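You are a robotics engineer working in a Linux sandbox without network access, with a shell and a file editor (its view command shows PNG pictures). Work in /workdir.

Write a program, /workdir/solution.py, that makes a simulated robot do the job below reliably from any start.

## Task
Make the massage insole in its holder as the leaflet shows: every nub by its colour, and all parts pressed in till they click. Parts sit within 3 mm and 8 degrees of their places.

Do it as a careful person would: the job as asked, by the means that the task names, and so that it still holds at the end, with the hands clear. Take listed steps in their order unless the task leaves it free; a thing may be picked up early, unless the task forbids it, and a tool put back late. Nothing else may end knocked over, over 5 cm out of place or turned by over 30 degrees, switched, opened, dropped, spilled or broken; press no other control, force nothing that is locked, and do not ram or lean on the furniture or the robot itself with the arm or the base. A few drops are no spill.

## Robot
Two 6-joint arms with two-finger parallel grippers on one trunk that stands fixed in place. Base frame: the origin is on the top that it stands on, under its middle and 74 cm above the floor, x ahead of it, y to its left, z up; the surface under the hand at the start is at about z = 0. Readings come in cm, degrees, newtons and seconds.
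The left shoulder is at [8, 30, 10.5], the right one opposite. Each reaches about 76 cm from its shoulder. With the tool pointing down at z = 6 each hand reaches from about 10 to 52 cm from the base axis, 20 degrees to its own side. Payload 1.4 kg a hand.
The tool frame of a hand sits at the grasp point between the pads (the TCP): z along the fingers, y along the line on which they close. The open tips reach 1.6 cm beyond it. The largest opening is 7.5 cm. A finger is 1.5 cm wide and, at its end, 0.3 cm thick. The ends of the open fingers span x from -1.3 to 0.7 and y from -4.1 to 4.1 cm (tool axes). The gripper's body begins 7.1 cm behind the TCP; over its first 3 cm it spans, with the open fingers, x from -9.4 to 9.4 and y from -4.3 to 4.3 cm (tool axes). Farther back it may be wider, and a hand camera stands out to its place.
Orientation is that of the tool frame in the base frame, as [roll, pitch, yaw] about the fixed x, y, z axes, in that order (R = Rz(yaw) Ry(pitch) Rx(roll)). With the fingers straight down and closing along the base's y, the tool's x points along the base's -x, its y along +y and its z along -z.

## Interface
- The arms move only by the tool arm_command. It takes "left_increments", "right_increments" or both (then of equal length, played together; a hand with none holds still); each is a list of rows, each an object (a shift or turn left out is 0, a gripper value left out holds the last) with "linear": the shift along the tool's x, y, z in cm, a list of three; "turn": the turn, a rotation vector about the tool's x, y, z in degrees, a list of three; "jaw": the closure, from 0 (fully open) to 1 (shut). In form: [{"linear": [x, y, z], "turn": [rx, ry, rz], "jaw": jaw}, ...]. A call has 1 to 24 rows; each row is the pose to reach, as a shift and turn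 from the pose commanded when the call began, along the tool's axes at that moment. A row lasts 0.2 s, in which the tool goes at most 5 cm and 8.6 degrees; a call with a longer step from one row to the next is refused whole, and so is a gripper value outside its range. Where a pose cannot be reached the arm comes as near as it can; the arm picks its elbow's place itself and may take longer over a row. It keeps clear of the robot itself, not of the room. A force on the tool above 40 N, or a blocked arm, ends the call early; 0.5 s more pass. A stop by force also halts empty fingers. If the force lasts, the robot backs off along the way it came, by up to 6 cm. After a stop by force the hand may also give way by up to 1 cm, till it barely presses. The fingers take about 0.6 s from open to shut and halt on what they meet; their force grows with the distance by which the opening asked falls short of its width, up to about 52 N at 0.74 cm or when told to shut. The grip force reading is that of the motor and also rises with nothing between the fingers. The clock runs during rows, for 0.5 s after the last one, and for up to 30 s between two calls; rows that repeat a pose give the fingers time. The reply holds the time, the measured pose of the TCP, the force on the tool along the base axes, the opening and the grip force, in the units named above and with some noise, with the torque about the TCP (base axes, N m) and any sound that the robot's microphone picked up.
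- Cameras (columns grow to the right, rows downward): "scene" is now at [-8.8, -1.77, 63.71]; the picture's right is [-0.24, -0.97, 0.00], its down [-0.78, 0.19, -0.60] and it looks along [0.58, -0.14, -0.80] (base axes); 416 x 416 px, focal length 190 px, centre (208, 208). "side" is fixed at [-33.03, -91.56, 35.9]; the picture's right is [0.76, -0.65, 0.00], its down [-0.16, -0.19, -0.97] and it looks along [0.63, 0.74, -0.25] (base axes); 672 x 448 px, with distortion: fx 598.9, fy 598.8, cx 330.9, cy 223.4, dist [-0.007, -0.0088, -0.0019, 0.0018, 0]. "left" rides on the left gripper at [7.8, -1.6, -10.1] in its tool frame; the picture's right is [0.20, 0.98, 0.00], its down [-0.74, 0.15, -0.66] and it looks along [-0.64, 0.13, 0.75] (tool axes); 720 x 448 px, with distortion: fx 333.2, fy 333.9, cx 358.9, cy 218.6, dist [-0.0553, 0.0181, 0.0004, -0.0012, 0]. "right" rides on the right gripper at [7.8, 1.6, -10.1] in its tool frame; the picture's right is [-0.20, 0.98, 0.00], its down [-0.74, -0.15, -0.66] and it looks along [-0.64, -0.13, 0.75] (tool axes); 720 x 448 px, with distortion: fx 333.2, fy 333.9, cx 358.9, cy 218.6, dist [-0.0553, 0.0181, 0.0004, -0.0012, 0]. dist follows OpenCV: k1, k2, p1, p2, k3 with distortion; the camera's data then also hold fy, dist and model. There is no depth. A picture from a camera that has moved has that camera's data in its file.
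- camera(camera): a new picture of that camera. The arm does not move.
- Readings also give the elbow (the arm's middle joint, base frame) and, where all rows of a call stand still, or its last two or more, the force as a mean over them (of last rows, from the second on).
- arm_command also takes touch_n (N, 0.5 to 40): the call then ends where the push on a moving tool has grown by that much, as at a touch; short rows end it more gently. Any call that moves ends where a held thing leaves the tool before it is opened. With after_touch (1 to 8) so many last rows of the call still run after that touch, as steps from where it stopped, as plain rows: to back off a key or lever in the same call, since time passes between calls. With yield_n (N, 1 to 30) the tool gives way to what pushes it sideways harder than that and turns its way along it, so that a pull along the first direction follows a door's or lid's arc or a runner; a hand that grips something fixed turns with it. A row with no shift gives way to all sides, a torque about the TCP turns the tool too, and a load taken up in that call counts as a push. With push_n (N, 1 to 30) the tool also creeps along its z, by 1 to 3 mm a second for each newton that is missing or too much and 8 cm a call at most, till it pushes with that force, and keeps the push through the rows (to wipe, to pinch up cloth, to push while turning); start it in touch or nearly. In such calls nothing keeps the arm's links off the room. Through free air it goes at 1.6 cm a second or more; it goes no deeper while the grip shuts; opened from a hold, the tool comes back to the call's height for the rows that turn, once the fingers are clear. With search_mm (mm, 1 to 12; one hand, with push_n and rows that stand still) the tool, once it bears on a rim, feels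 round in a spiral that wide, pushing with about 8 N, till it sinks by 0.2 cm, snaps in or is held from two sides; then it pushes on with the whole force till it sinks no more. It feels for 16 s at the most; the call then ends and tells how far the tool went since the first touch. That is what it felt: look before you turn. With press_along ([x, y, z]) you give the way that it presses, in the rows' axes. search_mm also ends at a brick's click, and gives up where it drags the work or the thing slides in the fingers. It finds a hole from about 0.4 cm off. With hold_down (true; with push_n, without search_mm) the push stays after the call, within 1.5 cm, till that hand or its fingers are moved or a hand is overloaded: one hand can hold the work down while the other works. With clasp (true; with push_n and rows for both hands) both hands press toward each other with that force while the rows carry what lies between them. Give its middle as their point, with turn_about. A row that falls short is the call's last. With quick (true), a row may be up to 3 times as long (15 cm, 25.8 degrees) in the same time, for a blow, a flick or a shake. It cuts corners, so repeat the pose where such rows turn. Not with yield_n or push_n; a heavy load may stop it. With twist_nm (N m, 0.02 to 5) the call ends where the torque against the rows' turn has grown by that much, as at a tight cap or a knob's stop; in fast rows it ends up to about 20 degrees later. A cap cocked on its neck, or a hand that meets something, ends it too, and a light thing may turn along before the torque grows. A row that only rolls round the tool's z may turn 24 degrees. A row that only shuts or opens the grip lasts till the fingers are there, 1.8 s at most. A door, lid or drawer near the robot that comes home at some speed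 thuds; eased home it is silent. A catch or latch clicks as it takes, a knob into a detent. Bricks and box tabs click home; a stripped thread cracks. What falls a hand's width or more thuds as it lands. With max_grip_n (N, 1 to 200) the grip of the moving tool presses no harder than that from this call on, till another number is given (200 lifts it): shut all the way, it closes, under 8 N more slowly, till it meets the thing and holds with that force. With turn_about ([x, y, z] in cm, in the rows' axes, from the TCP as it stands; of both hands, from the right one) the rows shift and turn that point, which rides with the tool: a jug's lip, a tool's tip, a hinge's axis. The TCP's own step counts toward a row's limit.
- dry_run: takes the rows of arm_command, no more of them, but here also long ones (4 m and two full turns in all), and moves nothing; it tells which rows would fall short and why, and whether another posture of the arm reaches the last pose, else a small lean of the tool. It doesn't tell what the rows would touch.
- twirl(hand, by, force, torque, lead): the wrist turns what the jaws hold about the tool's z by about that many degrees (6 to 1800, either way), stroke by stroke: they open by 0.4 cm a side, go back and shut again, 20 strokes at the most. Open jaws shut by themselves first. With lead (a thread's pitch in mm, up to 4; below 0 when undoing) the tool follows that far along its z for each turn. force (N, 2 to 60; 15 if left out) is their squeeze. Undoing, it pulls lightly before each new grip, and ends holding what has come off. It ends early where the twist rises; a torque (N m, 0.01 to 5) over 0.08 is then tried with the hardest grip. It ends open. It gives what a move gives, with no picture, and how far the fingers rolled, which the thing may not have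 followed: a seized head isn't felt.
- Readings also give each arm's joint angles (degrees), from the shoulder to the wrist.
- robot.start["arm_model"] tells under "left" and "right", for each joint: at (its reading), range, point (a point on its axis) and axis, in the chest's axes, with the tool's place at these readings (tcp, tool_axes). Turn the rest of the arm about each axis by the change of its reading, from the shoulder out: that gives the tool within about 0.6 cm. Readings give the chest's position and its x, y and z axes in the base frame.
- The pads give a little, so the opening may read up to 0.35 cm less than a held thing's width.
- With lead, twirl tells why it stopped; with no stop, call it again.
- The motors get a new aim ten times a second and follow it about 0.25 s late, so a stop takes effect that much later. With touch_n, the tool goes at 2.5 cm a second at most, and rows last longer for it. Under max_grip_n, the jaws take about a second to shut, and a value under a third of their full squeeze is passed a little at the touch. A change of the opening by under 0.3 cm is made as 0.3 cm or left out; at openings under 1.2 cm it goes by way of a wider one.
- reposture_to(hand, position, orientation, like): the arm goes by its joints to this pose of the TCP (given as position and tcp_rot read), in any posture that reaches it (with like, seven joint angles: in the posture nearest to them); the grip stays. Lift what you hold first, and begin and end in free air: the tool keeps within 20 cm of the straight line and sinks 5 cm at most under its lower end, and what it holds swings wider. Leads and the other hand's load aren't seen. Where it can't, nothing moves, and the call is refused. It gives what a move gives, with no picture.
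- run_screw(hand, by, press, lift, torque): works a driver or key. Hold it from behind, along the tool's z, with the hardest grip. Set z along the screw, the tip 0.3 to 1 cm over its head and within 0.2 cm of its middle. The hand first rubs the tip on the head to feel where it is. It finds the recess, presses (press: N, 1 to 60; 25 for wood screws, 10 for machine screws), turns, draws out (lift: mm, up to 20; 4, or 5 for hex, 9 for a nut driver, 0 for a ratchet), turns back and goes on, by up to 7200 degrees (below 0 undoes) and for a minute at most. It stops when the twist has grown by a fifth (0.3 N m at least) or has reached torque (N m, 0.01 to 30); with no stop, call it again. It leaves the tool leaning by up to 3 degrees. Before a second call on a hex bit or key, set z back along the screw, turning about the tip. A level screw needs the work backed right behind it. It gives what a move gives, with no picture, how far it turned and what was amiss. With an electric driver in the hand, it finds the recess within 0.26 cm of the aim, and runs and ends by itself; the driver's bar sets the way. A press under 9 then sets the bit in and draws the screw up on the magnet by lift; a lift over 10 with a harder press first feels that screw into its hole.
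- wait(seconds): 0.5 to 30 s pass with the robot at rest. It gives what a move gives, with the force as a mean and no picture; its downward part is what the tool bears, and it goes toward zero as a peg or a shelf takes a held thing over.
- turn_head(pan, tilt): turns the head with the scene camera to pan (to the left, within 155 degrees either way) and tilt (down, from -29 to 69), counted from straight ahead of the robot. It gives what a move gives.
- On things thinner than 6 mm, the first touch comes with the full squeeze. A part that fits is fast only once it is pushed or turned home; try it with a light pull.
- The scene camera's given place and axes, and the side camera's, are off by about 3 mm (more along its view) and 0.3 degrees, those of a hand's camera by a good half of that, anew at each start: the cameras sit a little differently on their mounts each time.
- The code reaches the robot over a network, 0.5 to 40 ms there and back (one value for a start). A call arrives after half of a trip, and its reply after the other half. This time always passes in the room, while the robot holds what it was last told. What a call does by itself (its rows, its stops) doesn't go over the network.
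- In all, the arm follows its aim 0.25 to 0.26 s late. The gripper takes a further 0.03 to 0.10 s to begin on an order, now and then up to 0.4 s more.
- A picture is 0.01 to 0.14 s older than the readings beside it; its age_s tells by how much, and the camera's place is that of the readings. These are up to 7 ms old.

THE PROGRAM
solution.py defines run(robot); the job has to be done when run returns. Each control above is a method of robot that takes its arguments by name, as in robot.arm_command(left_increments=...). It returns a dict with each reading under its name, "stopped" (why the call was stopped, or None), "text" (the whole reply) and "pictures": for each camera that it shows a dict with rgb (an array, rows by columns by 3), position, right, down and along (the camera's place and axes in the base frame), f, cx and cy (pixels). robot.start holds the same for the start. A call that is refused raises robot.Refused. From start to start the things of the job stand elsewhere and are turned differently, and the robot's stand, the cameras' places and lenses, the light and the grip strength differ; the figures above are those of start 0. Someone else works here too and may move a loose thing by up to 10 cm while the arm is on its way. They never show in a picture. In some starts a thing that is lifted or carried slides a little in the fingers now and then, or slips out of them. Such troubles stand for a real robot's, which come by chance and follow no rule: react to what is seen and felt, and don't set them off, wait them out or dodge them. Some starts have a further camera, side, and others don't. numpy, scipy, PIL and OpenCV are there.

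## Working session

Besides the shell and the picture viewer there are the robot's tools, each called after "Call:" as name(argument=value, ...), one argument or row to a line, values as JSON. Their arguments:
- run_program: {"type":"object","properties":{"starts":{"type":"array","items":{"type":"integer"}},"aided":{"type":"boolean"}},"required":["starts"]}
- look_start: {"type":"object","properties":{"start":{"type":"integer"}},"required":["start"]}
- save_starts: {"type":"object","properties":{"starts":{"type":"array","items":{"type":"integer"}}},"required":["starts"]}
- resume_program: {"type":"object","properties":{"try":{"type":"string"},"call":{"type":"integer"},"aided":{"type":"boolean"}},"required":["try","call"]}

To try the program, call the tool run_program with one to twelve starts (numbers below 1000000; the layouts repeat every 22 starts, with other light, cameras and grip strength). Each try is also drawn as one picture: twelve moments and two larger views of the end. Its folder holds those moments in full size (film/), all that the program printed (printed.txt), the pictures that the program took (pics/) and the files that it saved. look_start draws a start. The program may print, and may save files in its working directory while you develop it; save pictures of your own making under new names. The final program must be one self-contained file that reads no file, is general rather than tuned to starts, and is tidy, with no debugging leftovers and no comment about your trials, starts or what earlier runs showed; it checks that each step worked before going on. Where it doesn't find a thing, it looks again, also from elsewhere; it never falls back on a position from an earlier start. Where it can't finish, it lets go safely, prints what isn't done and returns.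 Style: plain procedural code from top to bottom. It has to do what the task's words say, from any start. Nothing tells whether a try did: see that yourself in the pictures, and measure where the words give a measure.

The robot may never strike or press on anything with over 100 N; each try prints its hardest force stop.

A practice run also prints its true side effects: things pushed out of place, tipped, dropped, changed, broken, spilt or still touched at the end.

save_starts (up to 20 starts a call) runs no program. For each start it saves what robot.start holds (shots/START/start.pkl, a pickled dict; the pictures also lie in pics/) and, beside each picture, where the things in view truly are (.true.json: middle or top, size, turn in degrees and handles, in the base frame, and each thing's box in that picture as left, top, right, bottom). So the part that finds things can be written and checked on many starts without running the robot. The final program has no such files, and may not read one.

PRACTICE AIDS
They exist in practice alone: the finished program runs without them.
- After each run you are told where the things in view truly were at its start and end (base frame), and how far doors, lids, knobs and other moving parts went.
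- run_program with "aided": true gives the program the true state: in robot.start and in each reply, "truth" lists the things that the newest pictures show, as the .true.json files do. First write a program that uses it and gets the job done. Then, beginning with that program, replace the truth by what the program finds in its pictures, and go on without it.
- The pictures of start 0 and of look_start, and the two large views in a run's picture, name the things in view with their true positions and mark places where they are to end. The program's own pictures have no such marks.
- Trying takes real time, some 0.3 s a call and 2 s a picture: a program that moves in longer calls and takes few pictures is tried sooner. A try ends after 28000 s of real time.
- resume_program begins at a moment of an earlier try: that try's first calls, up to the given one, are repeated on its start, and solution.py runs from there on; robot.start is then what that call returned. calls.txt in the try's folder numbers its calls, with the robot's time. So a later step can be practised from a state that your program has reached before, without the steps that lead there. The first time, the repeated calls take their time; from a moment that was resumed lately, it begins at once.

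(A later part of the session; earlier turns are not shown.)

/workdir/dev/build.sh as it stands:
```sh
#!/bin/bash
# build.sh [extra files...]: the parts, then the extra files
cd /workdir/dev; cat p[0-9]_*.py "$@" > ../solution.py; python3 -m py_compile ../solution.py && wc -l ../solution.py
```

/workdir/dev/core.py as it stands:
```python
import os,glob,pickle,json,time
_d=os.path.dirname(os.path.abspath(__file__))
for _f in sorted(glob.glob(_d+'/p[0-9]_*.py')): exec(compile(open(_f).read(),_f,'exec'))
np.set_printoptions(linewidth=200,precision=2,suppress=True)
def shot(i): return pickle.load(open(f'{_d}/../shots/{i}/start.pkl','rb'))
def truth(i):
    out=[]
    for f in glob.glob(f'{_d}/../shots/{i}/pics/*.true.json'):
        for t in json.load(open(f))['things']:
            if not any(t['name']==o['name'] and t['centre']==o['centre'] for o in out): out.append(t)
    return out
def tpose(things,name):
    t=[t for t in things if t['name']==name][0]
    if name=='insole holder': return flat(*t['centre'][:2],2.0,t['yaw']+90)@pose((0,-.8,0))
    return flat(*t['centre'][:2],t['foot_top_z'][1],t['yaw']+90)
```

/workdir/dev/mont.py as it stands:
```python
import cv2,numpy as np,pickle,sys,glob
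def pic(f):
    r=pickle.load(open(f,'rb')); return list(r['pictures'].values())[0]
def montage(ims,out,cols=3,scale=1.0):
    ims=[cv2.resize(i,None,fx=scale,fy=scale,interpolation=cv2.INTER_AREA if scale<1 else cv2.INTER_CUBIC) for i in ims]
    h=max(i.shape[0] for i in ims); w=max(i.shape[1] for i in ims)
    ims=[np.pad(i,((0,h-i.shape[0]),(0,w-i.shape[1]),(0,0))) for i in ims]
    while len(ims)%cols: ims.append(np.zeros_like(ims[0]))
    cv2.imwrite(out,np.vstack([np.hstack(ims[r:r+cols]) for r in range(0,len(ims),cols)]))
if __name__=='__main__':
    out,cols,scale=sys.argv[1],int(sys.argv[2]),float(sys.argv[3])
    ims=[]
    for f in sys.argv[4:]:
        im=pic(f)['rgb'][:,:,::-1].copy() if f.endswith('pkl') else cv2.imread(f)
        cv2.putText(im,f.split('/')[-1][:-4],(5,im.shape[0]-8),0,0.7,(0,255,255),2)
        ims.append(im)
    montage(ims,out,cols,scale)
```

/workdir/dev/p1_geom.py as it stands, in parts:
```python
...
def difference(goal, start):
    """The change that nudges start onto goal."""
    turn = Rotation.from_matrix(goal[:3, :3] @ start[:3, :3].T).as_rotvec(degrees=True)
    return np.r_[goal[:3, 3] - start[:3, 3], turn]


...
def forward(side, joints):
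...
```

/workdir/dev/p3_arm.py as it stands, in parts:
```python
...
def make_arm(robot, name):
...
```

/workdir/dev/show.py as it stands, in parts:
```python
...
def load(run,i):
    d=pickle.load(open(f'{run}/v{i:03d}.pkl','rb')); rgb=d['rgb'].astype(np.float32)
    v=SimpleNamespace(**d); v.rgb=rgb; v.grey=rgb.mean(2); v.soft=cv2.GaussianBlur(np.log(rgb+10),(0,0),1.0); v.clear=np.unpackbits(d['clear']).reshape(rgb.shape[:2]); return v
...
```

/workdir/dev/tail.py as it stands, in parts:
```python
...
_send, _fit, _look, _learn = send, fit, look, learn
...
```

```bash
cd /workdir/runs; for s in 30 18; do echo == $s; awk '/max_grip/{f=1} /INSTALL/{exit} f' 018_start$s/log.txt | cut -c1-250 | head -50; done
```

```text
== 30
  send t=14.4 left 4 1.0 {'max_grip_n': 20} at [28.08 27.4   3.5 ] slack [-0.09  0.59  0.31 -0.62 -0.18 -0.24] F [0.5, 0.4, 1.1] gap 5.41 15.6  
  send t=15.8 left 4 None  at [27.99 27.52  6.9 ] slack [ 0.21 -0.48 -0.87  0.54 -0.11 -0.04] F [2.5, -1.3, -0.6] gap 4.95 18.6  
  send t=17.9 left 5 None  at [29.35 18.28  7.49] slack [ 1.11  0.25 -0.47 -2.19 -3.52 -0.69] F [-1.7, 3.7, 0.8] gap 4.9 16.6  
LOOK 5 left
  fit 5 bright n 32 share 0.24 at [-4.46  0.38  0.93] yaw 169.7 slant 177.8 moved [ 0.19  0.05 -0.15  1.26  1.94  0.03] sd [0.02 0.01 0.02 0.44 0.11 0.07]
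NOTE lost in hand
  fit 5 line n 86 share 1.00 at [33.58  7.44  2.23] yaw -5.2 slant 0.6 moved [-0.61 -0.16  0.21  0.78  0.4  -0.05] sd [0.02 0.03 0.05 0.39 0.17 0.12]
  learn left [-0.01 -0.04 -0.39 -2.58  0.69  1.87] left over z 0.17 slant 0.62
  send t=20.1 left 5 None  at [28.73  8.68  7.68] slack [ 0.49  0.51 -0.5  -0.83 -0.28  0.28] F [-2.1, 2.3, -1.4] gap 4.83 21.0  
  send t=20.8 left 1 None  at [29.06  8.38  6.04] slack [ 0.24  0.84  0.58 -0.6   0.25 -0.32] F [0.2, 0.2, 1.9] gap 4.8 19.6  
LOOK 6 left
  fit 6 bright n 184 share 0.95 at [-5.03  0.3   1.63] yaw 172.0 slant 172.1 moved [-0.38 -0.03  0.55  2.96  7.46  2.22] sd [0.01 0.   0.01 0.15 0.05 0.03]
NOTE slid [-0.38 -0.03  0.55  2.96  7.46  2.22]
  fit 6 any n 46 share 1.00 at [33.64  7.43  2.2 ] yaw -5.6 slant 0.6 moved [ 0.    0.01  0.03  0.02  0.17 -0.36] sd [0.02 0.01 0.02 0.2  0.12 0.07]
bed miss [-0.36  0.08 -0.    0.84 -7.52  1.86]
  send t=23.1 left 8 None  at [28.87  8.27  6.27] slack [ 0.2  -0.7  -0.08  0.6   0.52  0.58] F [3.4, -2.0, -1.0] gap 4.8 19.5  
poise short [ 1.27  0.12 -0.25  0.11] height 0.75
  send t=24.9 left 6 None  at [28.64  8.21  6.33] slack [ 0.05 -0.73  0.01  0.1   0.53  0.39] F [1.4, -0.3, -0.4] gap 4.8 20.0  
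poise short [ 1.31 -0.22  0.44  0.21] height 0.78
  send t=26.6 left 6 None  at [28.62  8.38  6.36] slack [-0.01 -0.67 -0.01 -0.09  0.28  0.39] F [-0.2, -1.0, -1.5] gap 4.8 19.5  
poise short [ 1.36 -0.53  0.    0.08] height 0.81
  send t=28.4 left 6 None  at [28.87  8.19  6.33] slack [ 0.   -0.46 -0.2   0.8   0.29  0.29] F [3.2, -2.9, 1.5] gap 4.42 0.1  
poise short [ 1.42  0.21 -0.11  0.01] height 0.84
LOOK 7 left
  fit 7 bright n 59 share 0.28 at [-4.04  0.2   1.58] yaw 174.1 slant 172.4 moved [ 0.99 -0.1  -0.05 -0.95  0.02  2.23] sd [0.01 0.01 0.01 0.56 0.08 0.11]
NOTE lost in hand
  fit 7 any n 46 share 1.00 at [33.64  7.51  2.24] yaw -5.4 slant 0.6 moved [ 0.    0.09  0.07  0.02  0.12 -0.19] sd [0.02 0.01 0.02 0.2  0.12 0.07]
bed miss [-0.2   0.2  -0.    1.61 -7.54  0.18]
Traceback (most recent call last):
  File "solution.py", line 1076, in run
    _run(robot)
    ~~~~^^^^^^^
  File "solution.py", line 1032, in run
    lay_footbed(work, work.parts[0])
    ~~~~~~~~~~~^^^^^^^^^^^^^^^^^^^^^
  File "solution.py", line 903, in lay_footbed
    poise(arm, grip.held, raised(seat, 0.9), 0.7)
    ~~~~~^^^^^^^^^^^^^^^^^^^^^^^^^^^^^^^^^^^^^^^^
  File "solution.py", line 593, in poise
    send(arm, aims + [np.r_[upper, wrist - run_up] for run_up in (1.2, 1.8, 1.8, 1.2, 0.6, 0.0)])
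    ~~~~^^^^^^^^^^^^^^^^^^^^^^^^^^^^^^^^^^^^^^^^^^^^^^^^^^^^^^^^^^^^^^^^^^^^^^^^^^^^^^^^^^^^^^^^^
  File "solution.py", line 1049, in send
    r = _send(arm, aims, jaw, **options)
  File "solution.py", line 499, in send
    read(arm, reply)
    ~~~~^^^^^^^^^^^^
  File "solution.py", line 438, in read
    raise Dropped
<run_path>.Dropped

== 18
  send t=15.8 left 4 1.0 {'max_grip_n': 20} at [26.53 26.67  3.39] slack [-0.24  0.48  0.23 -0.28 -0.32 -0.25] F [-2.6, 0.8, 1.0] gap 5.11 14.2  
  send t=17.2 left 4 None  at [26.56 26.76  6.87] slack [ 0.06 -0.69 -0.49  0.39 -0.23 -0.16] F [1.7, -0.5, -0.8] gap 5.0 15.9  
  send t=18.7 left 5 None  at [26.47 16.21  7.28] slack [ 0.06  0.48 -0.5   0.1   0.28 -0.05] F [-0.6, 0.5, -1.9] gap 5.0 16.4  
LOOK 5 left
  fit 5 bright n 121 share 0.90 at [-4.69  0.46  0.97] yaw 169.7 slant 178.9 moved [-0.12  0.12 -0.04  1.05 -0.69  0.05] sd [0.01 0.   0.01 0.25 0.08 0.03]
  fit 5 line n 70 share 1.00 at [30.78  7.43  1.95] yaw -5.6 slant 0.6 moved [-0.16  0.07 -0.02 -0.2   0.2   0.28] sd [0.02 0.01 0.04 0.65 0.15 0.18]
  learn left [ 0.   -0.64  0.61  0.94  0.56  0.14] left over z -0.02 slant 0.55
  send t=20.2 left 4 None  at [26.01  8.37  7.45] slack [ 0.42  0.72 -1.04  0.86  0.39  0.24] F [-2.1, 3.7, -2.1] gap 5.0 16.8  
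  send t=21.4 left 1 None  at [25.93  8.32  5.4 ] slack [ 0.24  0.49  0.22 -0.06  0.06 -0.1 ] F [-0.6, -0.1, 0.3] gap 4.97 16.1  
LOOK 6 left
  fit 6 bright n 114 share 0.86 at [-4.57  0.43  0.84] yaw 169.7 slant 178.7 moved [ 0.13 -0.03 -0.14  0.4   0.9  -0.02] sd [0.01 0.   0.01 0.25 0.08 0.04]
  fit 6 any n 43 share 1.00 at [30.61  7.45  2.26] yaw -6.6 slant 0.3 moved [-0.    0.03  0.29  0.07  0.33 -0.55] sd [0.02 0.01 0.02 0.2  0.12 0.08]
bed miss [ 0.18  0.03 -0.    0.26 -0.63 -0.26]
  send t=23.8 left 8 None  at [26.16  8.41  5.43] slack [ 0.11 -0.66  0.06  0.07  0.37  0.48] F [0.0, 0.8, -2.4] gap 5.0 16.7  
poise short [ 1.21 -0.27 -0.22  0.05] height 0.66
  send t=25.5 left 6 None  at [26.15  8.23  5.42] slack [ 0.1  -0.59 -0.01  0.51  0.66  0.47] F [1.8, -0.7, -0.4] gap 5.0 16.9  
poise short [1.22 0.02 0.28 0.15] height 0.67
  send t=27.3 left 6 None  at [26.08  8.36  5.44] slack [ 0.02 -0.44 -0.16  0.25  0.3   0.28] F [0.9, 0.6, -1.6] gap 4.97 16.2  
poise short [ 1.27 -0.33  0.08  0.05] height 0.69
  send t=29.0 left 6 None  at [26.2   8.29  5.42] slack [ 0.06 -0.44 -0.16  0.39  0.42  0.32] F [2.0, -2.5, 0.3] gap 4.97 16.1  
poise short [ 1.26 -0.01 -0.05 -0.05] height 0.69
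LOOK 7 left
  fit 7 bright n 118 share 0.89 at [-4.58  0.42  0.86] yaw 169.7 slant 178.8 moved [-0.01 -0.    0.03 -0.22  0.13  0.08] sd [0.01 0.   0.01 0.25 0.08 0.03]
  fit 7 any n 44 share 1.00 at [30.61  7.54  2.31] yaw -6.5 slant 0.2 moved [ 0.    0.12  0.34  0.08  0.33 -0.43] sd [0.02 0.01 0.02 0.2  0.11 0.06]
bed miss [-0.11  0.17 -0.    0.29  0.17  0.14]
  send t=31.4 left 8 None  at [26.23  8.3   5.41] slack [ 0.06 -0.59  0.02  0.61  0.54  0.42] F [0.2, -0.1, -1.3] gap 4.97 16.1  
poise short [1.11 0.21 0.05 0.04] height 0.61
  send t=33.1 left 6 None  at [26.12  8.34  5.44] slack [-0.06 -0.59  0.06  0.31  0.34  0.24] F [0.3, -1.2, -1.3] gap 4.97 16.4  
poise short [ 1.15 -0.05  0.19  0.04] height 0.63
LOOK 8 left
  fit 8 bright n 111 share 0.85 at [-4.59  0.42  0.88] yaw 169.8 slant 178.8 moved [-0.01 -0.    0.02  0.03 -0.01  0.06] sd [0.01 0.   0.01 0.25 0.1  0.04]
  fit 8 any n 43 share 1.00 at [30.61  7.53  2.31] yaw -6.5 slant 0.2 moved [ 0.    0.1   0.34  0.08  0.34 -0.44] sd [0.02 0.01 0.02 0.2  0.12 0.08]
bed miss [-0.04  0.1  -0.    0.08  0.04  0.09]
  send t=35.3 left 5 None  at [26.1   8.36  3.9 ] slack [-0.04  0.56  0.62 -0.59  0.33  0.06] F [0.3, 0.2, 2.9] gap 4.97 16.1  
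  send t=36.3 left 1 0.0  at [26.15  8.46  3.87] slack [ 0.05  0.73  0.36 -0.37  0.16  0.16] F [0.5, -0.7, 1.7] gap 7.49 0.1  
  send t=37.6 left 4 None  at [26.19  8.47  7.71] slack [ 0.11 -0.96 -0.4   0.33  0.16  0.21] F [-0.7, 0.7, -1.0] gap 7.49 0.0  
```

```bash
cd /workdir/runs; n=$(grep -n "t=181.4" 018_start31/log.txt | cut -d: -f1); sed -n "$((n-14)),$((n))p" 018_start31/log.txt | cut -c1-330;  grep -m1 "out of reach" 018_start27/log.txt; grep -c "out of reach" 01[78]*/log.txt; grep -h "out of reach" 01[78]*/log.txt | sed 's/.*out of reach//' | sed 's/[0-9]\+/N/g' | cut -c1-200| sort | uniq -c
```

```text
poise short [0.61 0.24 0.05 0.12] height 0.47
  send t=173.7 right 7 None  at [33.26  6.8   4.62] slack [ 0.03  1.87  0.41  0.22  0.85 -0.09] F [-0.3, 0.2, 4.7] gap 1.1 34.4  
LOOK 31 right
  fit 31 black n 19 share 1.00 at [ 0.04 -0.03  1.81] yaw -149.9 slant 179.5 moved [-0.08 -0.03 -0.04 -0.02  0.01  0.  ] sd [0.02 0.01 0.04 0.3  0.3  0.3 ]
  fit 31 bright n 111 share 1.00 at [31.39  6.96  2.76] yaw 1.9 slant 0.1 moved [ 0.09 -0.1  -0.02  0.07  0.08 -0.21] sd [0.02 0.   0.01 0.22 0.07 0.04]
  learn right [-0.    0.31  0.05  1.29  0.61 -1.85] left over z -0.02 slant 0.11
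miss black nub 1 [ 0.01  0.02  0.67 -0.32 -0.12 -0.24] in tool [ 0.    0.03 -0.66] held [ 0.04 -0.03  1.81]
  send t=176.0 right 8 None  at [33.26  6.73  4.18] slack [-0.08  6.78  3.67 -0.92  5.19  0.01] F [-0.3, 0.6, 21.6] gap 1.1 34.5  heard: snap
  send t=177.1 right 3 None  at [33.24  6.8   4.47] slack [-0.01  2.23  1.04 -0.39  1.59 -0.01] F [0.6, 0.5, 7.4] gap 1.1 34.2  
  send t=178.4 right 3 0.75  at [33.2   6.85  4.62] slack [0. 0. 0. 0. 0. 0.] F [-0.8, -1.0, -0.1] gap 1.9 0.1  right hand out of reach, approached as far as the arm can: row 1 (row 1: the arm can't take that pose from this posture; short by 0.0 cm and 3.0 degrees)
pressed black nub True
  send t=179.9 right 5 None  at [33.    6.35  5.11] slack [  0.28   3.15 -10.8    8.31   0.14   0.07] F [-3.2, -3.1, -0.4] gap 1.93 0.3  
INSTALL black nub
plan black nub right score 12.6 tilt 18 turns 15 45
  send t=181.4 right 1 None  at [33.    6.35  5.12] slack [ 0.29  1.4  -8.58  7.84  0.19  0.09] F [4.7, 4.9, 1.1] gap 1.93 0.1  
  send t=215.1 left 25 None  at [ 23.31 -23.48   8.65] slack [0. 0. 0. 0. 0. 0.] F [-2.5, 5.9, -2.0] gap 3.09 0.1  left hand out of reach, approached as far as the arm can: row 24 (row 24: the arm would meet the other arm; short by 1.8 cm and 2.0 degrees)
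017_start10/log.txt:0
017_start11/log.txt:0
017_start12/log.txt:0
017_start13/log.txt:0
017_start14/log.txt:0
017_start15/log.txt:0
017_start2/log.txt:0
017_start4/log.txt:4
017_start5/log.txt:0
017_start7/log.txt:0
017_start8/log.txt:0
017_start9/log.txt:0
018_start16/log.txt:0
018_start17/log.txt:0
018_start18/log.txt:3
018_start19/log.txt:0
018_start20/log.txt:0
018_start21/log.txt:0
018_start26/log.txt:3
018_start27/log.txt:16
018_start28/log.txt:0
018_start29/log.txt:0
018_start30/log.txt:0
018_start31/log.txt:1
      5 , approached as far as the arm can: row N (row N: the arm can't take that pose from this posture; short by N.N cm and N.N degrees)
     16 , approached as far as the arm can: row N (row N: the arm would meet the other arm; short by N.N cm and N.N degrees)
      2 , approached as far as the arm can: row N (row N: the arm would meet the other arm; short by N.N cm and N.N degrees) | the left forearm leant on something, up to N N
      4 , approached as far as the arm can: row N (row N: the arm would meet the robot's body; short by N.N cm and N.N degrees)
```

```bash
cd /workdir/dev; python3 show.py 018_start18 2 1 - 5 6 8 9 10 11; grep -A12 -m1 INSTALL ../runs/018_start18/log.txt | cut -c1-200
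```

```text
INSTALL black nub
plan black nub right score 14.0 tilt 0 turns 60 75
  send t=39.6 left 2 None  at [26.16  8.49 10.86] slack [ 0.11 -0.61 -0.78  0.57  0.16  0.21] F [0.7, 0.8, -1.7] gap 7.49 0.1  
  send t=42.2 left 10 None  at [39.73 29.67 13.25] slack [ 0.03  0.91 -0.61  0.5  -0.31  0.09] F [-2.6, -1.1, -0.9] gap 7.49 0.0  
  send t=45.3 right 13 0.0  at [26.67  2.36 16.33] slack [ 0.3  -0.54 -0.07 -0.34  0.29 -0.15] F [4.0, 5.5, 3.0] gap 7.49 0.2  
LOOK 9 right
  fit 9 bright n 284 share 1.00 at [31.3   9.72  3.94] yaw -5.2 slant 4.1 moved [ 0.29 -0.9   1.14  3.28 -2.53  0.88] sd [0.01 0.01 0.01 0.1  0.09 0.07]
  learn right [ 0.    0.24  0.51  3.34 -0.31  0.15] left over z 0.09 slant 0.04
  send t=47.8 right 9 0.0  at [ 22.8  -19.59  16.12] slack [-0.46 -0.61  0.01  0.65 -0.17 -0.42] F [2.2, 2.5, 2.9] gap 7.49 0.1  
LOOK 10 right
  fit 10 any n 330 share 0.92 at [ 24.22 -18.73   1.82] yaw -0.9 slant 0.6 moved [ 0.22  0.02  0.02 -0.51  0.39  0.08] sd [0.01 0.   0.01 0.09 0.07 0.03]
  learn right [-0.    0.11  0.66  2.97 -0.5  -0.58] left over z -0.02 slant 0.26
plan black nub right score 14.1 tilt 0 turns 45 75
```

View /workdir/tmp/a.png

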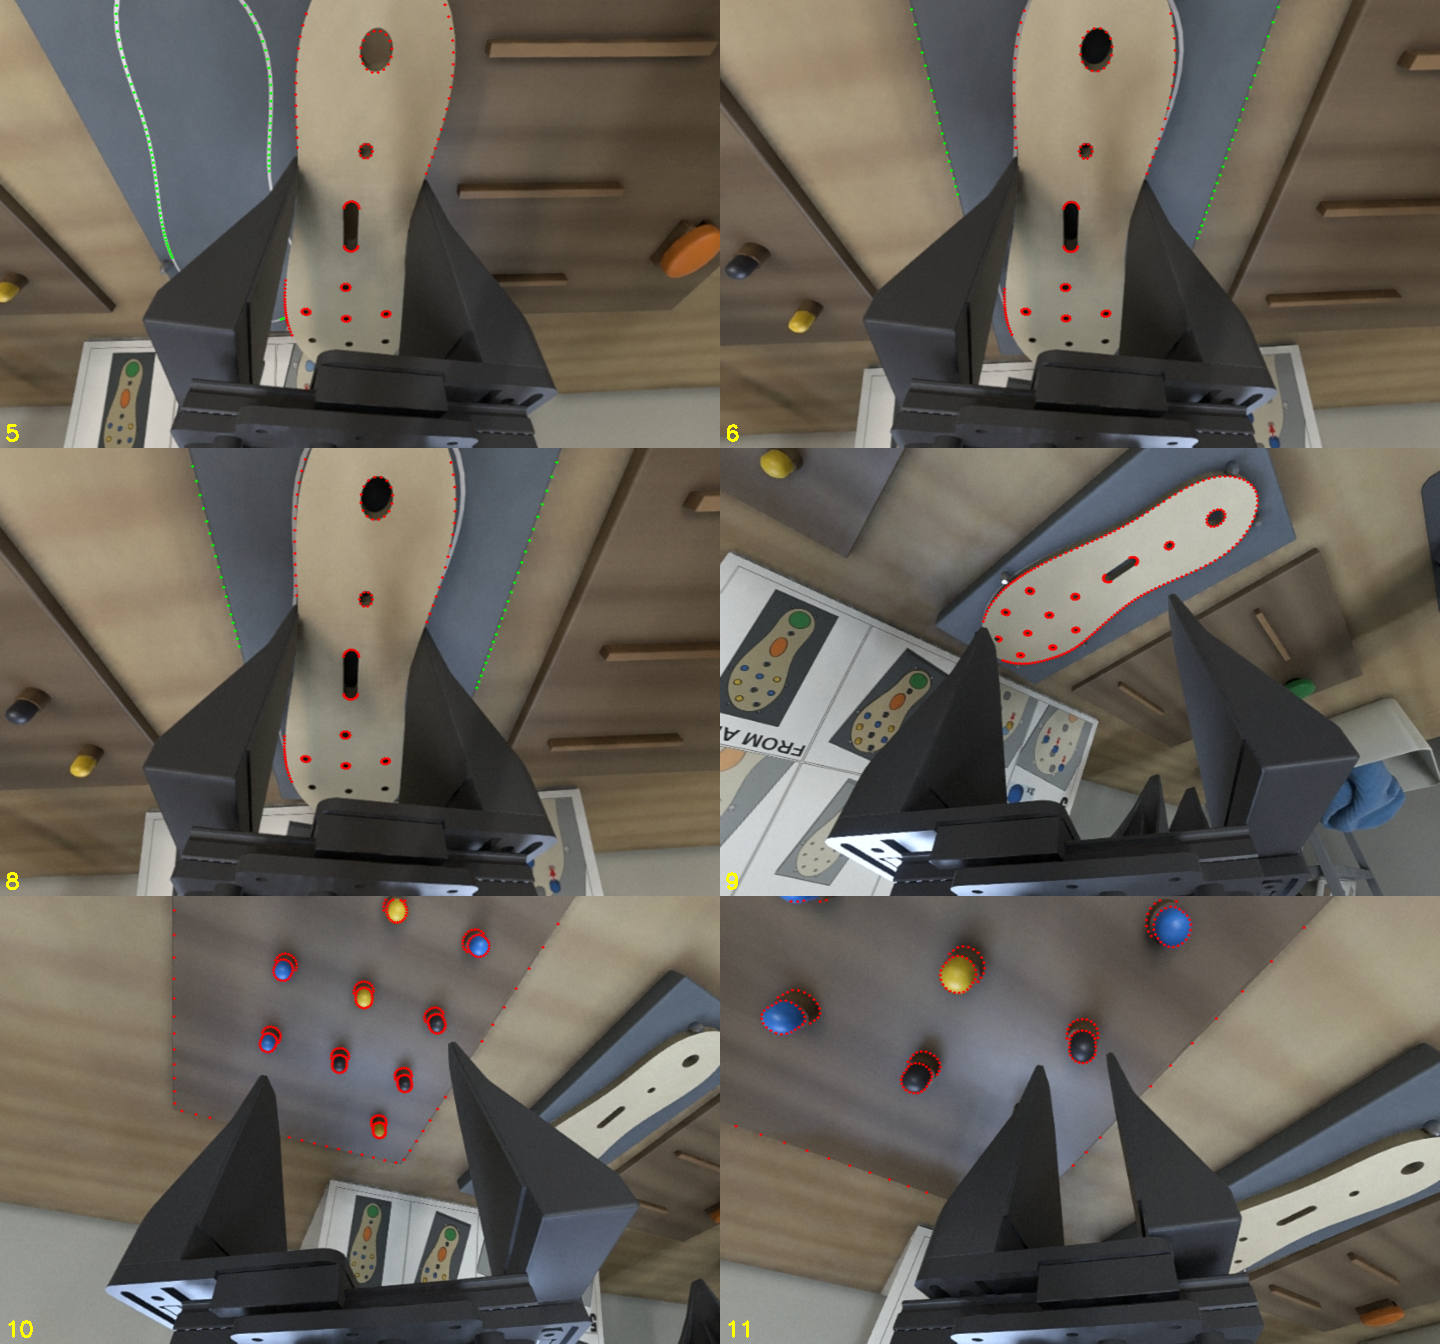

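```bash
cd /workdir/runs; n=$(grep -n "pop, pop" 018_start18/log.txt | cut -d: -f1); sed -n "$((n-8)),$((n+8))p" 018_start18/log.txt | cut -c1-400;  grep -n "out of reach" 018_start26/log.txt 017_start4/log.txt | cut -c1-400; grep -h -B8 -m1 "out of reach" 018_start26/log.txt | cut -c1-200
```

```text
  send t=334.8 right 8 None  at [36.69  9.46  3.91] slack [0.09 7.48 4.43 6.09 0.43 0.04] F [0.1, 0.9, 20.9] gap 1.12 32.0  heard: snap
  send t=336.0 right 3 None  at [37.09  9.64  4.47] slack [ 0.15  2.36  1.86  1.69 -0.19  0.02] F [-2.6, -2.6, 6.4] gap 1.12 32.0  
  send t=337.4 right 3 0.74  at [37.27  9.69  4.71] slack [0. 0. 0. 0. 0. 0.] F [0.6, 0.4, 0.9] gap 1.91 0.0  right hand out of reach, approached as far as the arm can: row 1 (row 1: the arm can't take that pose from this posture; short by 0.0 cm and 6.0 degrees)
pressed blue nub True
  send t=338.9 right 5 None  at [36.13  8.7   4.63] slack [ -0.25   6.57 -18.04  13.13   0.23  -0.07] F [-2.1, -3.8, -0.7] gap 1.91 0.0  
INSTALL blue nub
plan blue nub right score 13.8 tilt 3 turns 15 60
  send t=340.6 right 2 None  at [35.96  8.45  4.68] slack [ -0.21   4.11 -14.71  14.01   0.27  -0.1 ] F [0.6, 1.7, 0.0] gap 1.91 0.1  
  send t=344.2 right 15 None  at [ 28.55 -26.02   4.77] slack [ 1.81  0.57 -8.14  7.38  0.44  2.12] F [1.6, 1.3, -0.2] gap 1.91 0.1  heard: pop, pop
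  send t=345.0 right 1 0.65  at [ 28.68 -25.8    3.41] slack [ 2.06  1.08 -7.4   5.78  0.56  2.01] F [-2.2, 0.2, 3.5] gap 2.59 0.1  
LOOK 51 right
  fit 51 any n 165 share 0.85 at [ 23.93 -18.56   1.7 ] yaw -1.3 slant 1.1 moved [-0.19 -0.01 -0.03 -0.71  0.33  0.28] sd [0.   0.   0.01 0.05 0.06 0.03]
  learn right [-0.02 -0.14  0.92  2.78 -0.92  0.13] left over z -0.05 slant 0.63
plan blue nub right score 13.8 tilt 3 turns 15 60
  send t=346.9 right 2 None  at [ 27.32 -26.75   4.89] slack [ 1.84  0.6  -9.06  7.2   0.36  2.04] F [1.9, -0.2, -0.9] gap 2.59 0.1  
  send t=347.8 right 2 None  at [ 28.52 -25.82   4.89] slack [ 2.15  1.5  -9.11  7.18  0.46  2.49] F [-0.9, -0.3, -0.9] gap 2.59 0.0  
  send t=348.6 right 1 0.65  at [ 28.82 -25.7    3.51] slack [ 2.08  1.25 -7.32  6.14  0.59  2.52] F [0.5, 0.0, 1.9] gap 2.59 0.9  
018_start26/log.txt:288:  send t=217.4 left 6 None  at [ 24.65 -24.1    8.09] slack [0. 0. 0. 0. 0. 0.] F [-1.4, 5.4, -1.4] gap 7.47 0.0  left hand out of reach, approached as far as the arm can: row 6 (row 6: the arm would meet the other arm; short by 0.5 cm and 1.0 degrees) | the left forearm leant on something, up to 14 N
018_start26/log.txt:294:  send t=221.3 left 2 None  at [ 23.98 -23.3    6.54] slack [0. 0. 0. 0. 0. 0.] F [2.4, -2.4, -0.6] gap 2.69 0.1  left hand out of reach, approached as far as the arm can: row 2 (row 2: the arm would meet the other arm; short by 3.5 cm and 3.0 degrees) | the left forearm leant on something, up to 8 N
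018_start26/log.txt:460:  send t=355.7 right 3 0.75  at [36.74  4.05  4.6 ] slack [0. 0. 0. 0. 0. 0.] F [0.4, 0.0, 0.8] gap 1.91 0.1  right hand out of reach, approached as far as the arm can: row 1 (row 1: the arm can't take that pose from this posture; short by 0.0 cm and 3.0 degrees)
017_start4/log.txt:148:  send t=104.3 left 18 0.0  at [ 5.3  -1.9  16.14] slack [0. 0. 0. 0. 0. 0.] F [1.9, 1.4, -0.7] gap 7.43 0.2  left hand out of reach, approached as far as the arm can: row 10 (row 10: the arm would meet the robot's body; short by 1.8 cm and 3.0 degrees)
017_start4/log.txt:152:  send t=106.1 left 11 0.0  at [ 5.32 -1.9  16.14] slack [0. 0. 0. 0. 0. 0.] F [1.8, 0.7, -0.1] gap 7.43 0.1  left hand out of reach, approached as far as the arm can: row 1 (row 1: the arm would meet the robot's body; short by 2.6 cm and 1.0 degrees)
017_start4/log.txt:158:  send t=115.5 left 25 0.0  at [ 4.6  -2.38 16.19] slack [0. 0. 0. 0. 0. 0.] F [0.7, -0.8, -1.0] gap 7.46 0.0  left hand out of reach, approached as far as the arm can: row 17 (row 17: the arm would meet the robot's body; short by 0.9 cm and 2.0 degrees)
017_start4/log.txt:162:  send t=116.5 left 14 0.0  at [ 4.59 -2.38 16.19] slack [0. 0. 0. 0. 0. 0.] F [0.0, -0.7, -0.8] gap 7.46 0.2  left hand out of reach, approached as far as the arm can: row 1 (row 1: the arm would meet the robot's body; short by 1.5 cm and 6.0 degrees)
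plan black nub left score 11.4 tilt 33 turns -75 -30
  send t=205.9 right 2 None  at [39.78  7.44 11.05] slack [ 0.05  0.73 -0.65  0.2  -0.04  0.14] F [-6.7, -6.9, -4.0] gap 1.91 0.1  
  send t=209.7 right 16 None  at [ 39.56 -29.72  13.6 ] slack [-0.28 -0.61 -0.03  0.69 -0.11  0.35] F [3.4, 0.2, 1.4] gap 1.91 0.1  
  send t=214.1 left 19 0.0  at [ 25.26 -13.72  14.4 ] slack [ 0.37  0.64 -0.4  -0.27  0.29  0.07] F [-3.3, 6.7, -3.0] gap 7.47 0.0  
LOOK 34 left
  fit 34 any n 329 share 0.89 at [ 29.8  -19.78   2.08] yaw -2.0 slant 0.4 moved [ 0.28 -0.17  0.28 -0.31 -0.23 -0.09] sd [0.01 0.01 0.01 0.05 0.05 0.03]
  learn left [-0.01  0.07 -0.48 -2.01  2.33  1.77] left over z 0.16 slant 0.25
plan black nub left score 11.4 tilt 33 turns -75 -30
  send t=217.4 left 6 None  at [ 24.65 -24.1    8.09] slack [0. 0. 0. 0. 0. 0.] F [-1.4, 5.4, -1.4] gap 7.47 0.0  left hand out of reach, approached as far as the arm can: row 6 (row 6: the arm would 
```

View /workdir/runs/018_start18/film.png

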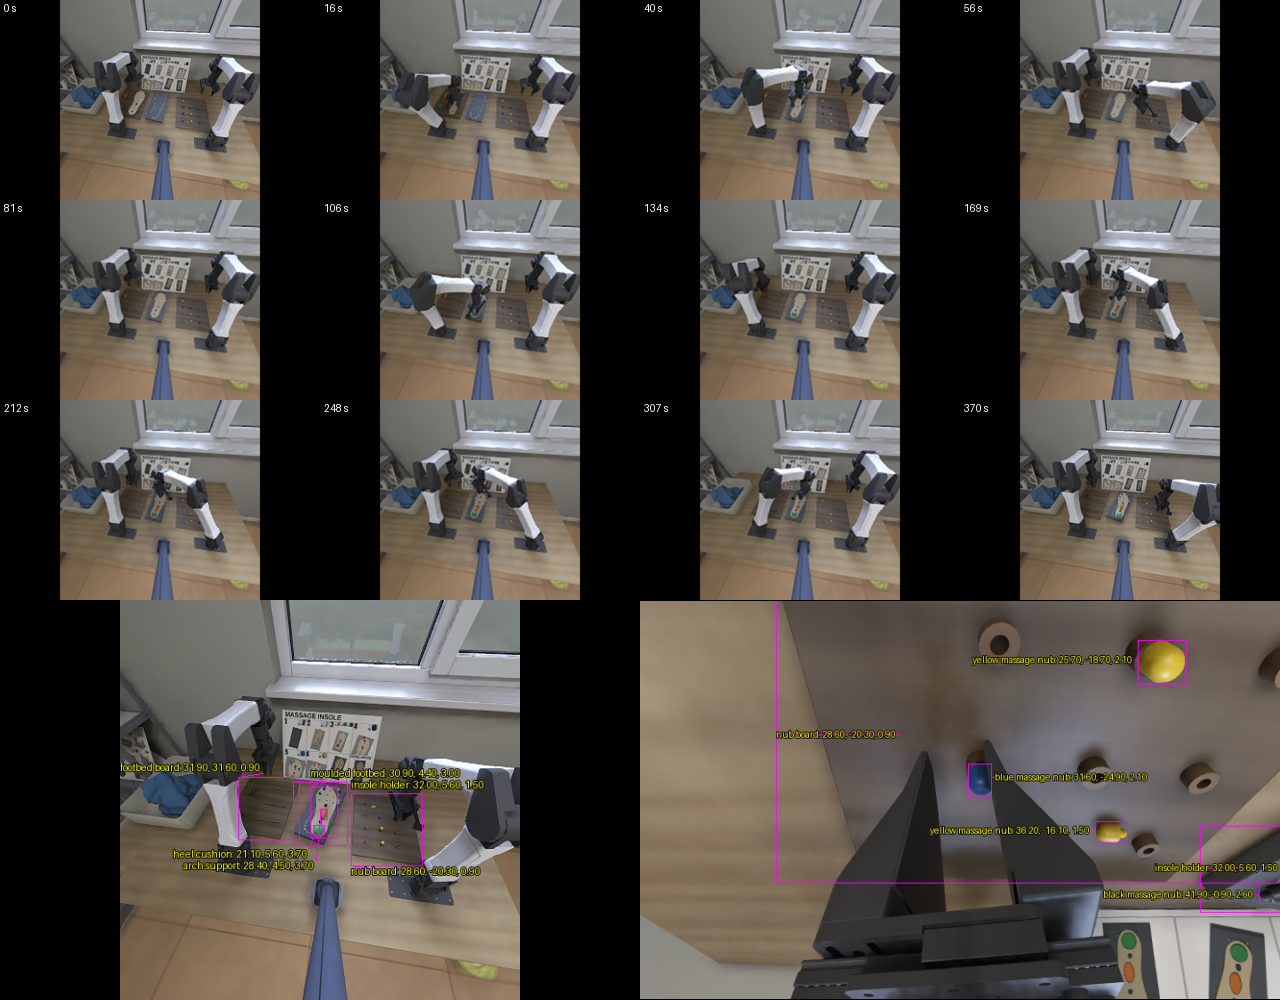

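```bash
cd /workdir/runs; grep -n -E "^[0-9]+ 17[3-9]\.|^[0-9]+ 18[01]\." 018_start31/calls.txt; n=$(grep -n "t=355.7" 018_start26/log.txt | cut -d: -f1); sed -n "$((n-3)),$((n+7))p" 018_start26/log.txt | cut -c1-200; cd ../dev; python3 - <<'E'
from core import *
d=pickle.load(open('/workdir/runs/018_start31/v031.pkl','rb')); print(d['joints'],d['offsets'])
j=d['joints']
for s in ([-0.08,6.78,3.67,-0.92,5.19,0.01],[-0.01,2.23,1.04,-0.39,1.59,-0.01]): print(difference(forward(-1,j+s),forward(-1,j)))
d=pickle.load(open('/workdir/runs/018_start18/v050.pkl','rb')); print(d['joints'],d['offsets'])
j=d['joints']
for s in ([0.09,7.48,4.43,6.09,0.43,0.04],[0.15,2.36,1.86,1.69,-0.19,0.02]): print(difference(forward(-1,j+s),forward(-1,j)))
E
```

```text
127:127 173.7 s arm_command
128:128 173.7 s camera
129:129 176.0 s arm_command
130:130 177.1 s arm_command
131:131 178.4 s arm_command
132:132 179.9 s arm_command
133:133 181.4 s arm_command
miss blue nub 2 [-0.02  0.06  0.68  0.33 -0.45 -0.32] in tool [ 0.05  0.04 -0.68] held [ 0.03 -0.02  1.73]
  send t=353.0 right 8 None  at [36.66  4.02  4.17] slack [-0.1   6.79  3.68 -2.1   5.18 -0.07] F [-2.2, -1.1, 20.8] gap 1.1 34.4  heard: snap
  send t=354.4 right 3 None  at [36.76  4.01  4.46] slack [ 0.16  2.3   0.87 -0.51  1.6   0.06] F [5.6, 3.4, 8.9] gap 1.1 34.8  
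  send t=355.7 right 3 0.75  at [36.74  4.05  4.6 ] slack [0. 0. 0. 0. 0. 0.] F [0.4, 0.0, 0.8] gap 1.91 0.1  right hand out of reach, approached as far as the arm can: row 1 (row 1: the arm can't tak
pressed blue nub True
  send t=357.2 right 5 None  at [36.47  3.67  5.35] slack [  0.2    3.76 -11.36   8.35   0.21  -0.01] F [-4.6, -3.6, -1.3] gap 1.91 0.4  
INSTALL yellow nub
plan yellow nub left score 12.3 tilt 21 turns -75 -30
  send t=359.4 right 2 None  at [36.34  2.94  8.17] slack [  0.26   2.47 -11.15   7.9   -0.49   0.19] F [-4.1, -1.6, -1.8] gap 1.91 0.0  
  send t=362.7 right 14 None  at [ 39.48 -30.14  11.34] slack [ 0.33  0.06 -6.16  6.12 -0.19  0.12] F [6.4, 0.9, 0.6] gap 1.91 0.0  
  send t=368.5 left 22 None  at [ 23.69 -19.65   8.21] slack [ 0.26  0.72 -0.35  0.05 -0.36 -0.58] F [-1.6, 5.3, -2.0] gap 1.91 0.0  
[48.2  46.69 56.42 74.94 89.57 77.71] [-0.    0.36 -0.    1.28  0.63 -1.8 ]
[ -0.41  -2.81  -6.95 -10.56   2.49   0.17]
[-0.01 -0.71 -2.28 -3.21  0.73 -0.01]
[52.1  45.33 58.66 51.39 90.11 -2.37] [-0.02 -0.07  0.91  2.94 -0.58  0.74]
[ -3.59  -4.69  -8.5  -14.46  10.73  -0.07]
[-1.25 -1.3  -3.14 -4.56  3.77  0.2 ]
```

```bash
cd /workdir/dev; cat > ex8.py <<'E'


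def run(robot):
    arm = make_arm(robot, 'right')
    print(robot.start['text'])
    arm.aim = arm.joints + np.array([-0.01,2.23,1.04,-0.39,1.59,-0.01])
    r = _send(arm, [arm.aim, arm.aim, arm.joints], 0.75)
    print(r['text'])
    r = robot.arm_command(right_increments=[{}])
    print(r['text'])
    r = robot.arm_command(right_increments=[{'linear':[0,0,-3]}])
    print(r['text'])
E
./build.sh tail.py ex8.py
```

```text
1090 ../solution.py
```

Call:
resume_program(
  try="018_start31",
  call=130,
)

```text
start 31: the program ran to its end; ended at 180 s after 3 calls; force stops 0; side effects: massage nub9 is still touched; picture: runs/019_start31/film.png
truly, at the start (base frame, cm): insole holder middle [31.8, 7.9, 1.5], turned -89.0 degrees; moulded footbed middle [30.8, 24.1, 2.1], turned -94.0 degrees; heel cushion middle [24.6, 37.3, 1.9], turned -94.0 degrees; arch support middle [36.6, 36.5, 2.1], turned -94.0 degrees; black massage nub middle [27.4, -13.2, 2.1], turned -88.0 degrees; yellow massage nub middle [39.4, -12.8, 2.1], turned -88.0 degrees; blue massage nub middle [21.4, -13.4, 2.1], turned -88.0 degrees; black massage nub middle [33.6, -19.0, 2.1], turned -88.0 degrees; yellow massage nub middle [27.6, -19.2, 2.1], turned -88.0 degrees; yellow massage nub middle [21.6, -19.4, 2.1], turned -88.0 degrees; blue massage nub middle [33.8, -25.0, 2.1], turned -88.0 degrees; blue massage nub middle [27.8, -25.2, 2.1], turned -88.0 degrees; black massage nub middle [21.8, -25.4, 2.1], turned -88.0 degrees; black massage nub middle [33.4, -13.0, 2.1], turned -88.0 degrees; footbed board middle [31.1, 29.9, 0.9], turned -94.0 degrees; nub board middle [30.7, -20.6, 0.9], turned -88.0 degrees
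truly, at the end (base frame, cm): insole holder middle [31.8, 7.9, 1.5], turned -89.0 degrees; moulded footbed middle [31.9, 7.0, 2.4], turned -89.0 degrees; heel cushion middle [22.0, 7.8, 2.9], turned -95.0 degrees; arch support middle [29.4, 7.0, 3.1], turned -89.0 degrees; black massage nub middle [25.5, 7.7, 3.1], turned -74.0 degrees; yellow massage nub middle [39.4, -12.8, 2.1], turned -88.0 degrees; blue massage nub middle [21.4, -13.4, 2.1], turned -88.0 degrees; black massage nub middle [33.6, -19.0, 2.1], turned -88.0 degrees; yellow massage nub middle [27.6, -19.2, 2.1], turned -88.0 degrees; yellow massage nub middle [21.6, -19.4, 2.1], turned -88.0 degrees; blue massage nub middle [33.8, -25.0, 2.1], turned -88.0 degrees; blue massage nub middle [27.8, -25.2, 2.1], turned -88.0 degrees; black massage nub middle [21.8, -25.4, 2.1], turned -88.0 degrees; black massage nub middle [33.7, 6.8, 3.1], turned -148.0 degrees; footbed board middle [31.1, 29.9, 0.9], turned -94.0 degrees; massage insole leaflet middle [59.5, 6.3, 13.3], turned -91.0 degrees
, 13.32]
left_tcp_rot: [178.4, -1.4, -179.1]
left_contact_force: [2.1, -1.1, 0.4]
left_moment: [0.04, 0.03, 0.01]
left_finger_gap: 3.15
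left_finger_force: 0.1
left_joint angles: [0.3, 21.8, 0.0, 76.9, 82.7, 91.5, 1.2]
left_elbow: [17.8, 29.9, 35.01]
right_position: [33.52, 7.53, 4.91]
right_tcp_rot: [177.8, 0.0, 150.6]
right_contact_force: [-1.2, -0.7, -0.4]
right_moment: [0.01, 0.03, -0.01]
right_finger_gap: 1.9
right_finger_force: 0.1
right_joint angles: [48.3, 46.5, 0.0, 56.7, 74.7, 89.5, 77.7]
right_elbow: [20.1, -14.21, 28.68]
right hand out of reach, approached as far as the arm can: row 1 (row 1: the arm can't take that pose from this posture; short by 0.0 cm and 3.0 degrees)
right joints allow a turn about the tool's z of: [40.0, -70.0]
chest position: [0.01, -0.0, 10.49]
chest axes: [[1.0, 0.0, 0.0], [0.0, 1.0, 0.0], [0.0, 0.0, 1.0]]
head pan, tilt: [8.1, 54.8]
time: 179.2
left_position: [37.94, 30.15, 13.32]
left_tcp_rot: [178.4, -1.4, -179.1]
left_contact_force: [1.9, -0.8, 0.2]
left_mean force: [2.02, -0.38, 0.83]
left_moment: [0.04, -0.01, 0.04]
left_finger_gap: 3.15
left_finger_force: 0.1
left_joint angles: [0.3, 21.8, 0.0, 76.9, 82.7, 91.5, 1.2]
left_elbow: [17.8, 29.9, 35.01]
right_position: [33.52, 7.53, 4.91]
right_tcp_rot: [177.8, 0.0, 150.6]
right_contact_force: [-0.6, -0.6, -0.6]
right_mean force: [-0.47, -0.64, -0.08]
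right_moment: [0.07, 0.01, 0.02]
right_finger_gap: 1.9
right_finger_force: 0.0
right_joint angles: [48.3, 46.5, 0.0, 56.7, 74.7, 89.5, 77.7]
right_elbow: [20.1, -14.21, 28.68]
right joints allow a turn about the tool's z of: [40.0, -70.0]
chest position: [0.01, -0.0, 10.49]
chest axes: [[1.0, 0.0, 0.0], [0.0, 1.0, 0.0], [0.0, 0.0, 1.0]]
head pan, tilt: [8.1, 54.8]
time: 179.9
left_position: [37.94, 30.15, 13.32]
left_tcp_rot: [178.4, -1.4, -179.1]
left_contact_force: [2.3, -0.2, 0.0]
left_moment: [0.04, 0.04, 0.02]
left_finger_gap: 3.15
left_finger_force: 0.1
left_joint angles: [0.3, 21.8, 0.0, 76.9, 82.7, 91.5, 1.2]
left_elbow: [17.8, 29.9, 35.01]
right_position: [33.36, 7.05, 4.87]
right_tcp_rot: [178.3, -0.1, 150.5]
right_contact_force: [3.0, 7.3, 0.0]
right_moment: [-0.04, 0.03, -0.03]
right_finger_gap: 1.93
right_finger_force: 0.5
right_joint angles: [48.0, 45.7, 0.0, 58.2, 74.4, 89.5, 77.6]
right_elbow: [20.01, -14.51, 28.89]
right joints allow a turn about the tool's z of: [40.0, -200.0]
chest position: [0.01, -0.0, 10.49]
chest axes: [[1.0, 0.0, 0.0], [0.0, 1.0, 0.0], [0.0, 0.0, 1.0]]
head pan, tilt: [8.1, 54.8]
```

```bash
cd /workdir/runs; grep -h -B2 -A3 "^pressed" 018_start16/log.txt | cut -c1-150 | head -42
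```

```text
  send t=64.8 right 3 None  at [30.45  7.21  4.55] slack [-0.02  1.85  1.4  -0.94 -0.11 -0.03] F [-3.3, -6.6, 4.9] gap 1.12 29.2  
  send t=66.0 right 3 0.74  at [30.49  7.15  4.65] slack [ 0.08 -0.05  0.33 -0.38  0.    0.08] F [-1.3, -1.4, -1.4] gap 1.92 0.1  
pressed black nub True
  send t=67.5 right 5 None  at [30.45  7.12  7.67] slack [ 0.05  0.46 -0.32  0.14 -0.02  0.05] F [-3.8, -5.5, -1.4] gap 1.92 0.0  
INSTALL heel cushion
plan heel cushion left score 13.7 tilt 0 turns 0 0
--
  send t=102.5 left 3 None  at [24.91  8.03  4.46] slack [-0.13  1.32  1.07 -1.41  0.98 -0.07] F [-1.8, 1.2, 4.7] gap 3.87 35.0  
  send t=103.9 left 3 0.38  at [25.01  7.98  4.55] slack [0.15 0.15 0.06 0.12 0.16 0.06] F [1.6, -1.3, 1.4] gap 4.64 0.1  
pressed heel cushion True
  send t=105.5 left 5 None  at [24.93  8.06  7.36] slack [ 0.12 -0.55 -0.97  0.65  0.1   0.12] F [-1.1, 0.1, -1.4] gap 4.67 0.0  
INSTALL arch support
plan arch support left score 13.6 tilt 0 turns 0 0
--
  send t=129.5 left 3 None  at [32.1   5.83  4.5 ] slack [-0.    1.64  1.11 -1.73  0.69  0.12] F [-0.3, 0.5, 6.0] gap 2.4 32.5  
  send t=130.9 left 3 0.57  at [32.14  5.85  4.42] slack [ 0.14  0.03 -0.23  0.3   0.19  0.14] F [0.4, 0.3, 2.3] gap 3.2 0.1  
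pressed arch support True
  send t=132.4 left 5 None  at [32.11  5.86  7.09] slack [ 0.05 -0.86 -0.8   0.67  0.06  0.14] F [0.0, -0.2, -1.5] gap 3.2 0.1  
INSTALL black nub
plan black nub right score 13.3 tilt 9 turns 30 75
--
  send t=166.1 right 3 None  at [38.26  4.65  4.51] slack [ 0.06  1.81  1.87 -0.7  -0.1  -0.06] F [-6.4, -6.7, 3.2] gap 1.12 34.1  
  send t=167.4 right 3 0.74  at [38.25  4.62  4.57] slack [-0.01  0.14 -0.11  0.   -0.11 -0.11] F [-4.1, -4.2, 0.0] gap 1.92 0.1  
pressed black nub True
  send t=169.0 right 5 None  at [38.23  4.54  7.6 ] slack [ 0.01  0.55 -0.28  0.08 -0.14  0.02] F [-3.9, -3.8, -1.7] gap 1.92 0.1  
INSTALL black nub
plan black nub right score 12.4 tilt 21 turns 15 60
--
  send t=205.5 right 3 None  at [44.04  3.44  4.61] slack [-0.03  2.41  1.43  2.06  0.27 -0.16] F [-3.3, -2.4, 4.4] gap 1.09 33.5  
  send t=206.9 right 3 0.75  at [44.05  3.4   4.66] slack [ 0.11  0.17 -0.21  0.12  0.21  0.01] F [-2.4, -1.9, 0.2] gap 1.89 0.0  
pressed black nub True
  send t=208.4 right 5 None  at [44.01  3.31  7.67] slack [ 0.16  0.92 -1.15  0.7   0.23  0.05] F [-7.7, -6.0, -3.3] gap 1.89 0.1  
INSTALL black nub
plan black nub right score 11.5 tilt 27 turns -30 60
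--
  send t=232.0 right 3 None  at [47.07  4.46  4.48] slack [ 0.13  2.59  1.53  3.07  0.43 -0.11] F [-0.1, 0.4, 7.8] gap 1.12 33.6  
  send t=233.4 right 3 0.74  at [47.04  4.43  4.55] slack [-0.13  0.06  0.08 -0.2  -0.46 -0.12] F [-8.0, -5.6, -2.2] gap 1.92 0.1  
pressed black nub True
  send t=234.9 right 5 None  at [47.02  4.33  7.56] slack [-0.02  0.91 -1.1   0.66 -0.3  -0.02] F [-4.5, -3.8, -1.9] gap 1.92 0.0  
INSTALL blue nub
plan blue nub right score 12.8 tilt 15 turns 30 60
--
```

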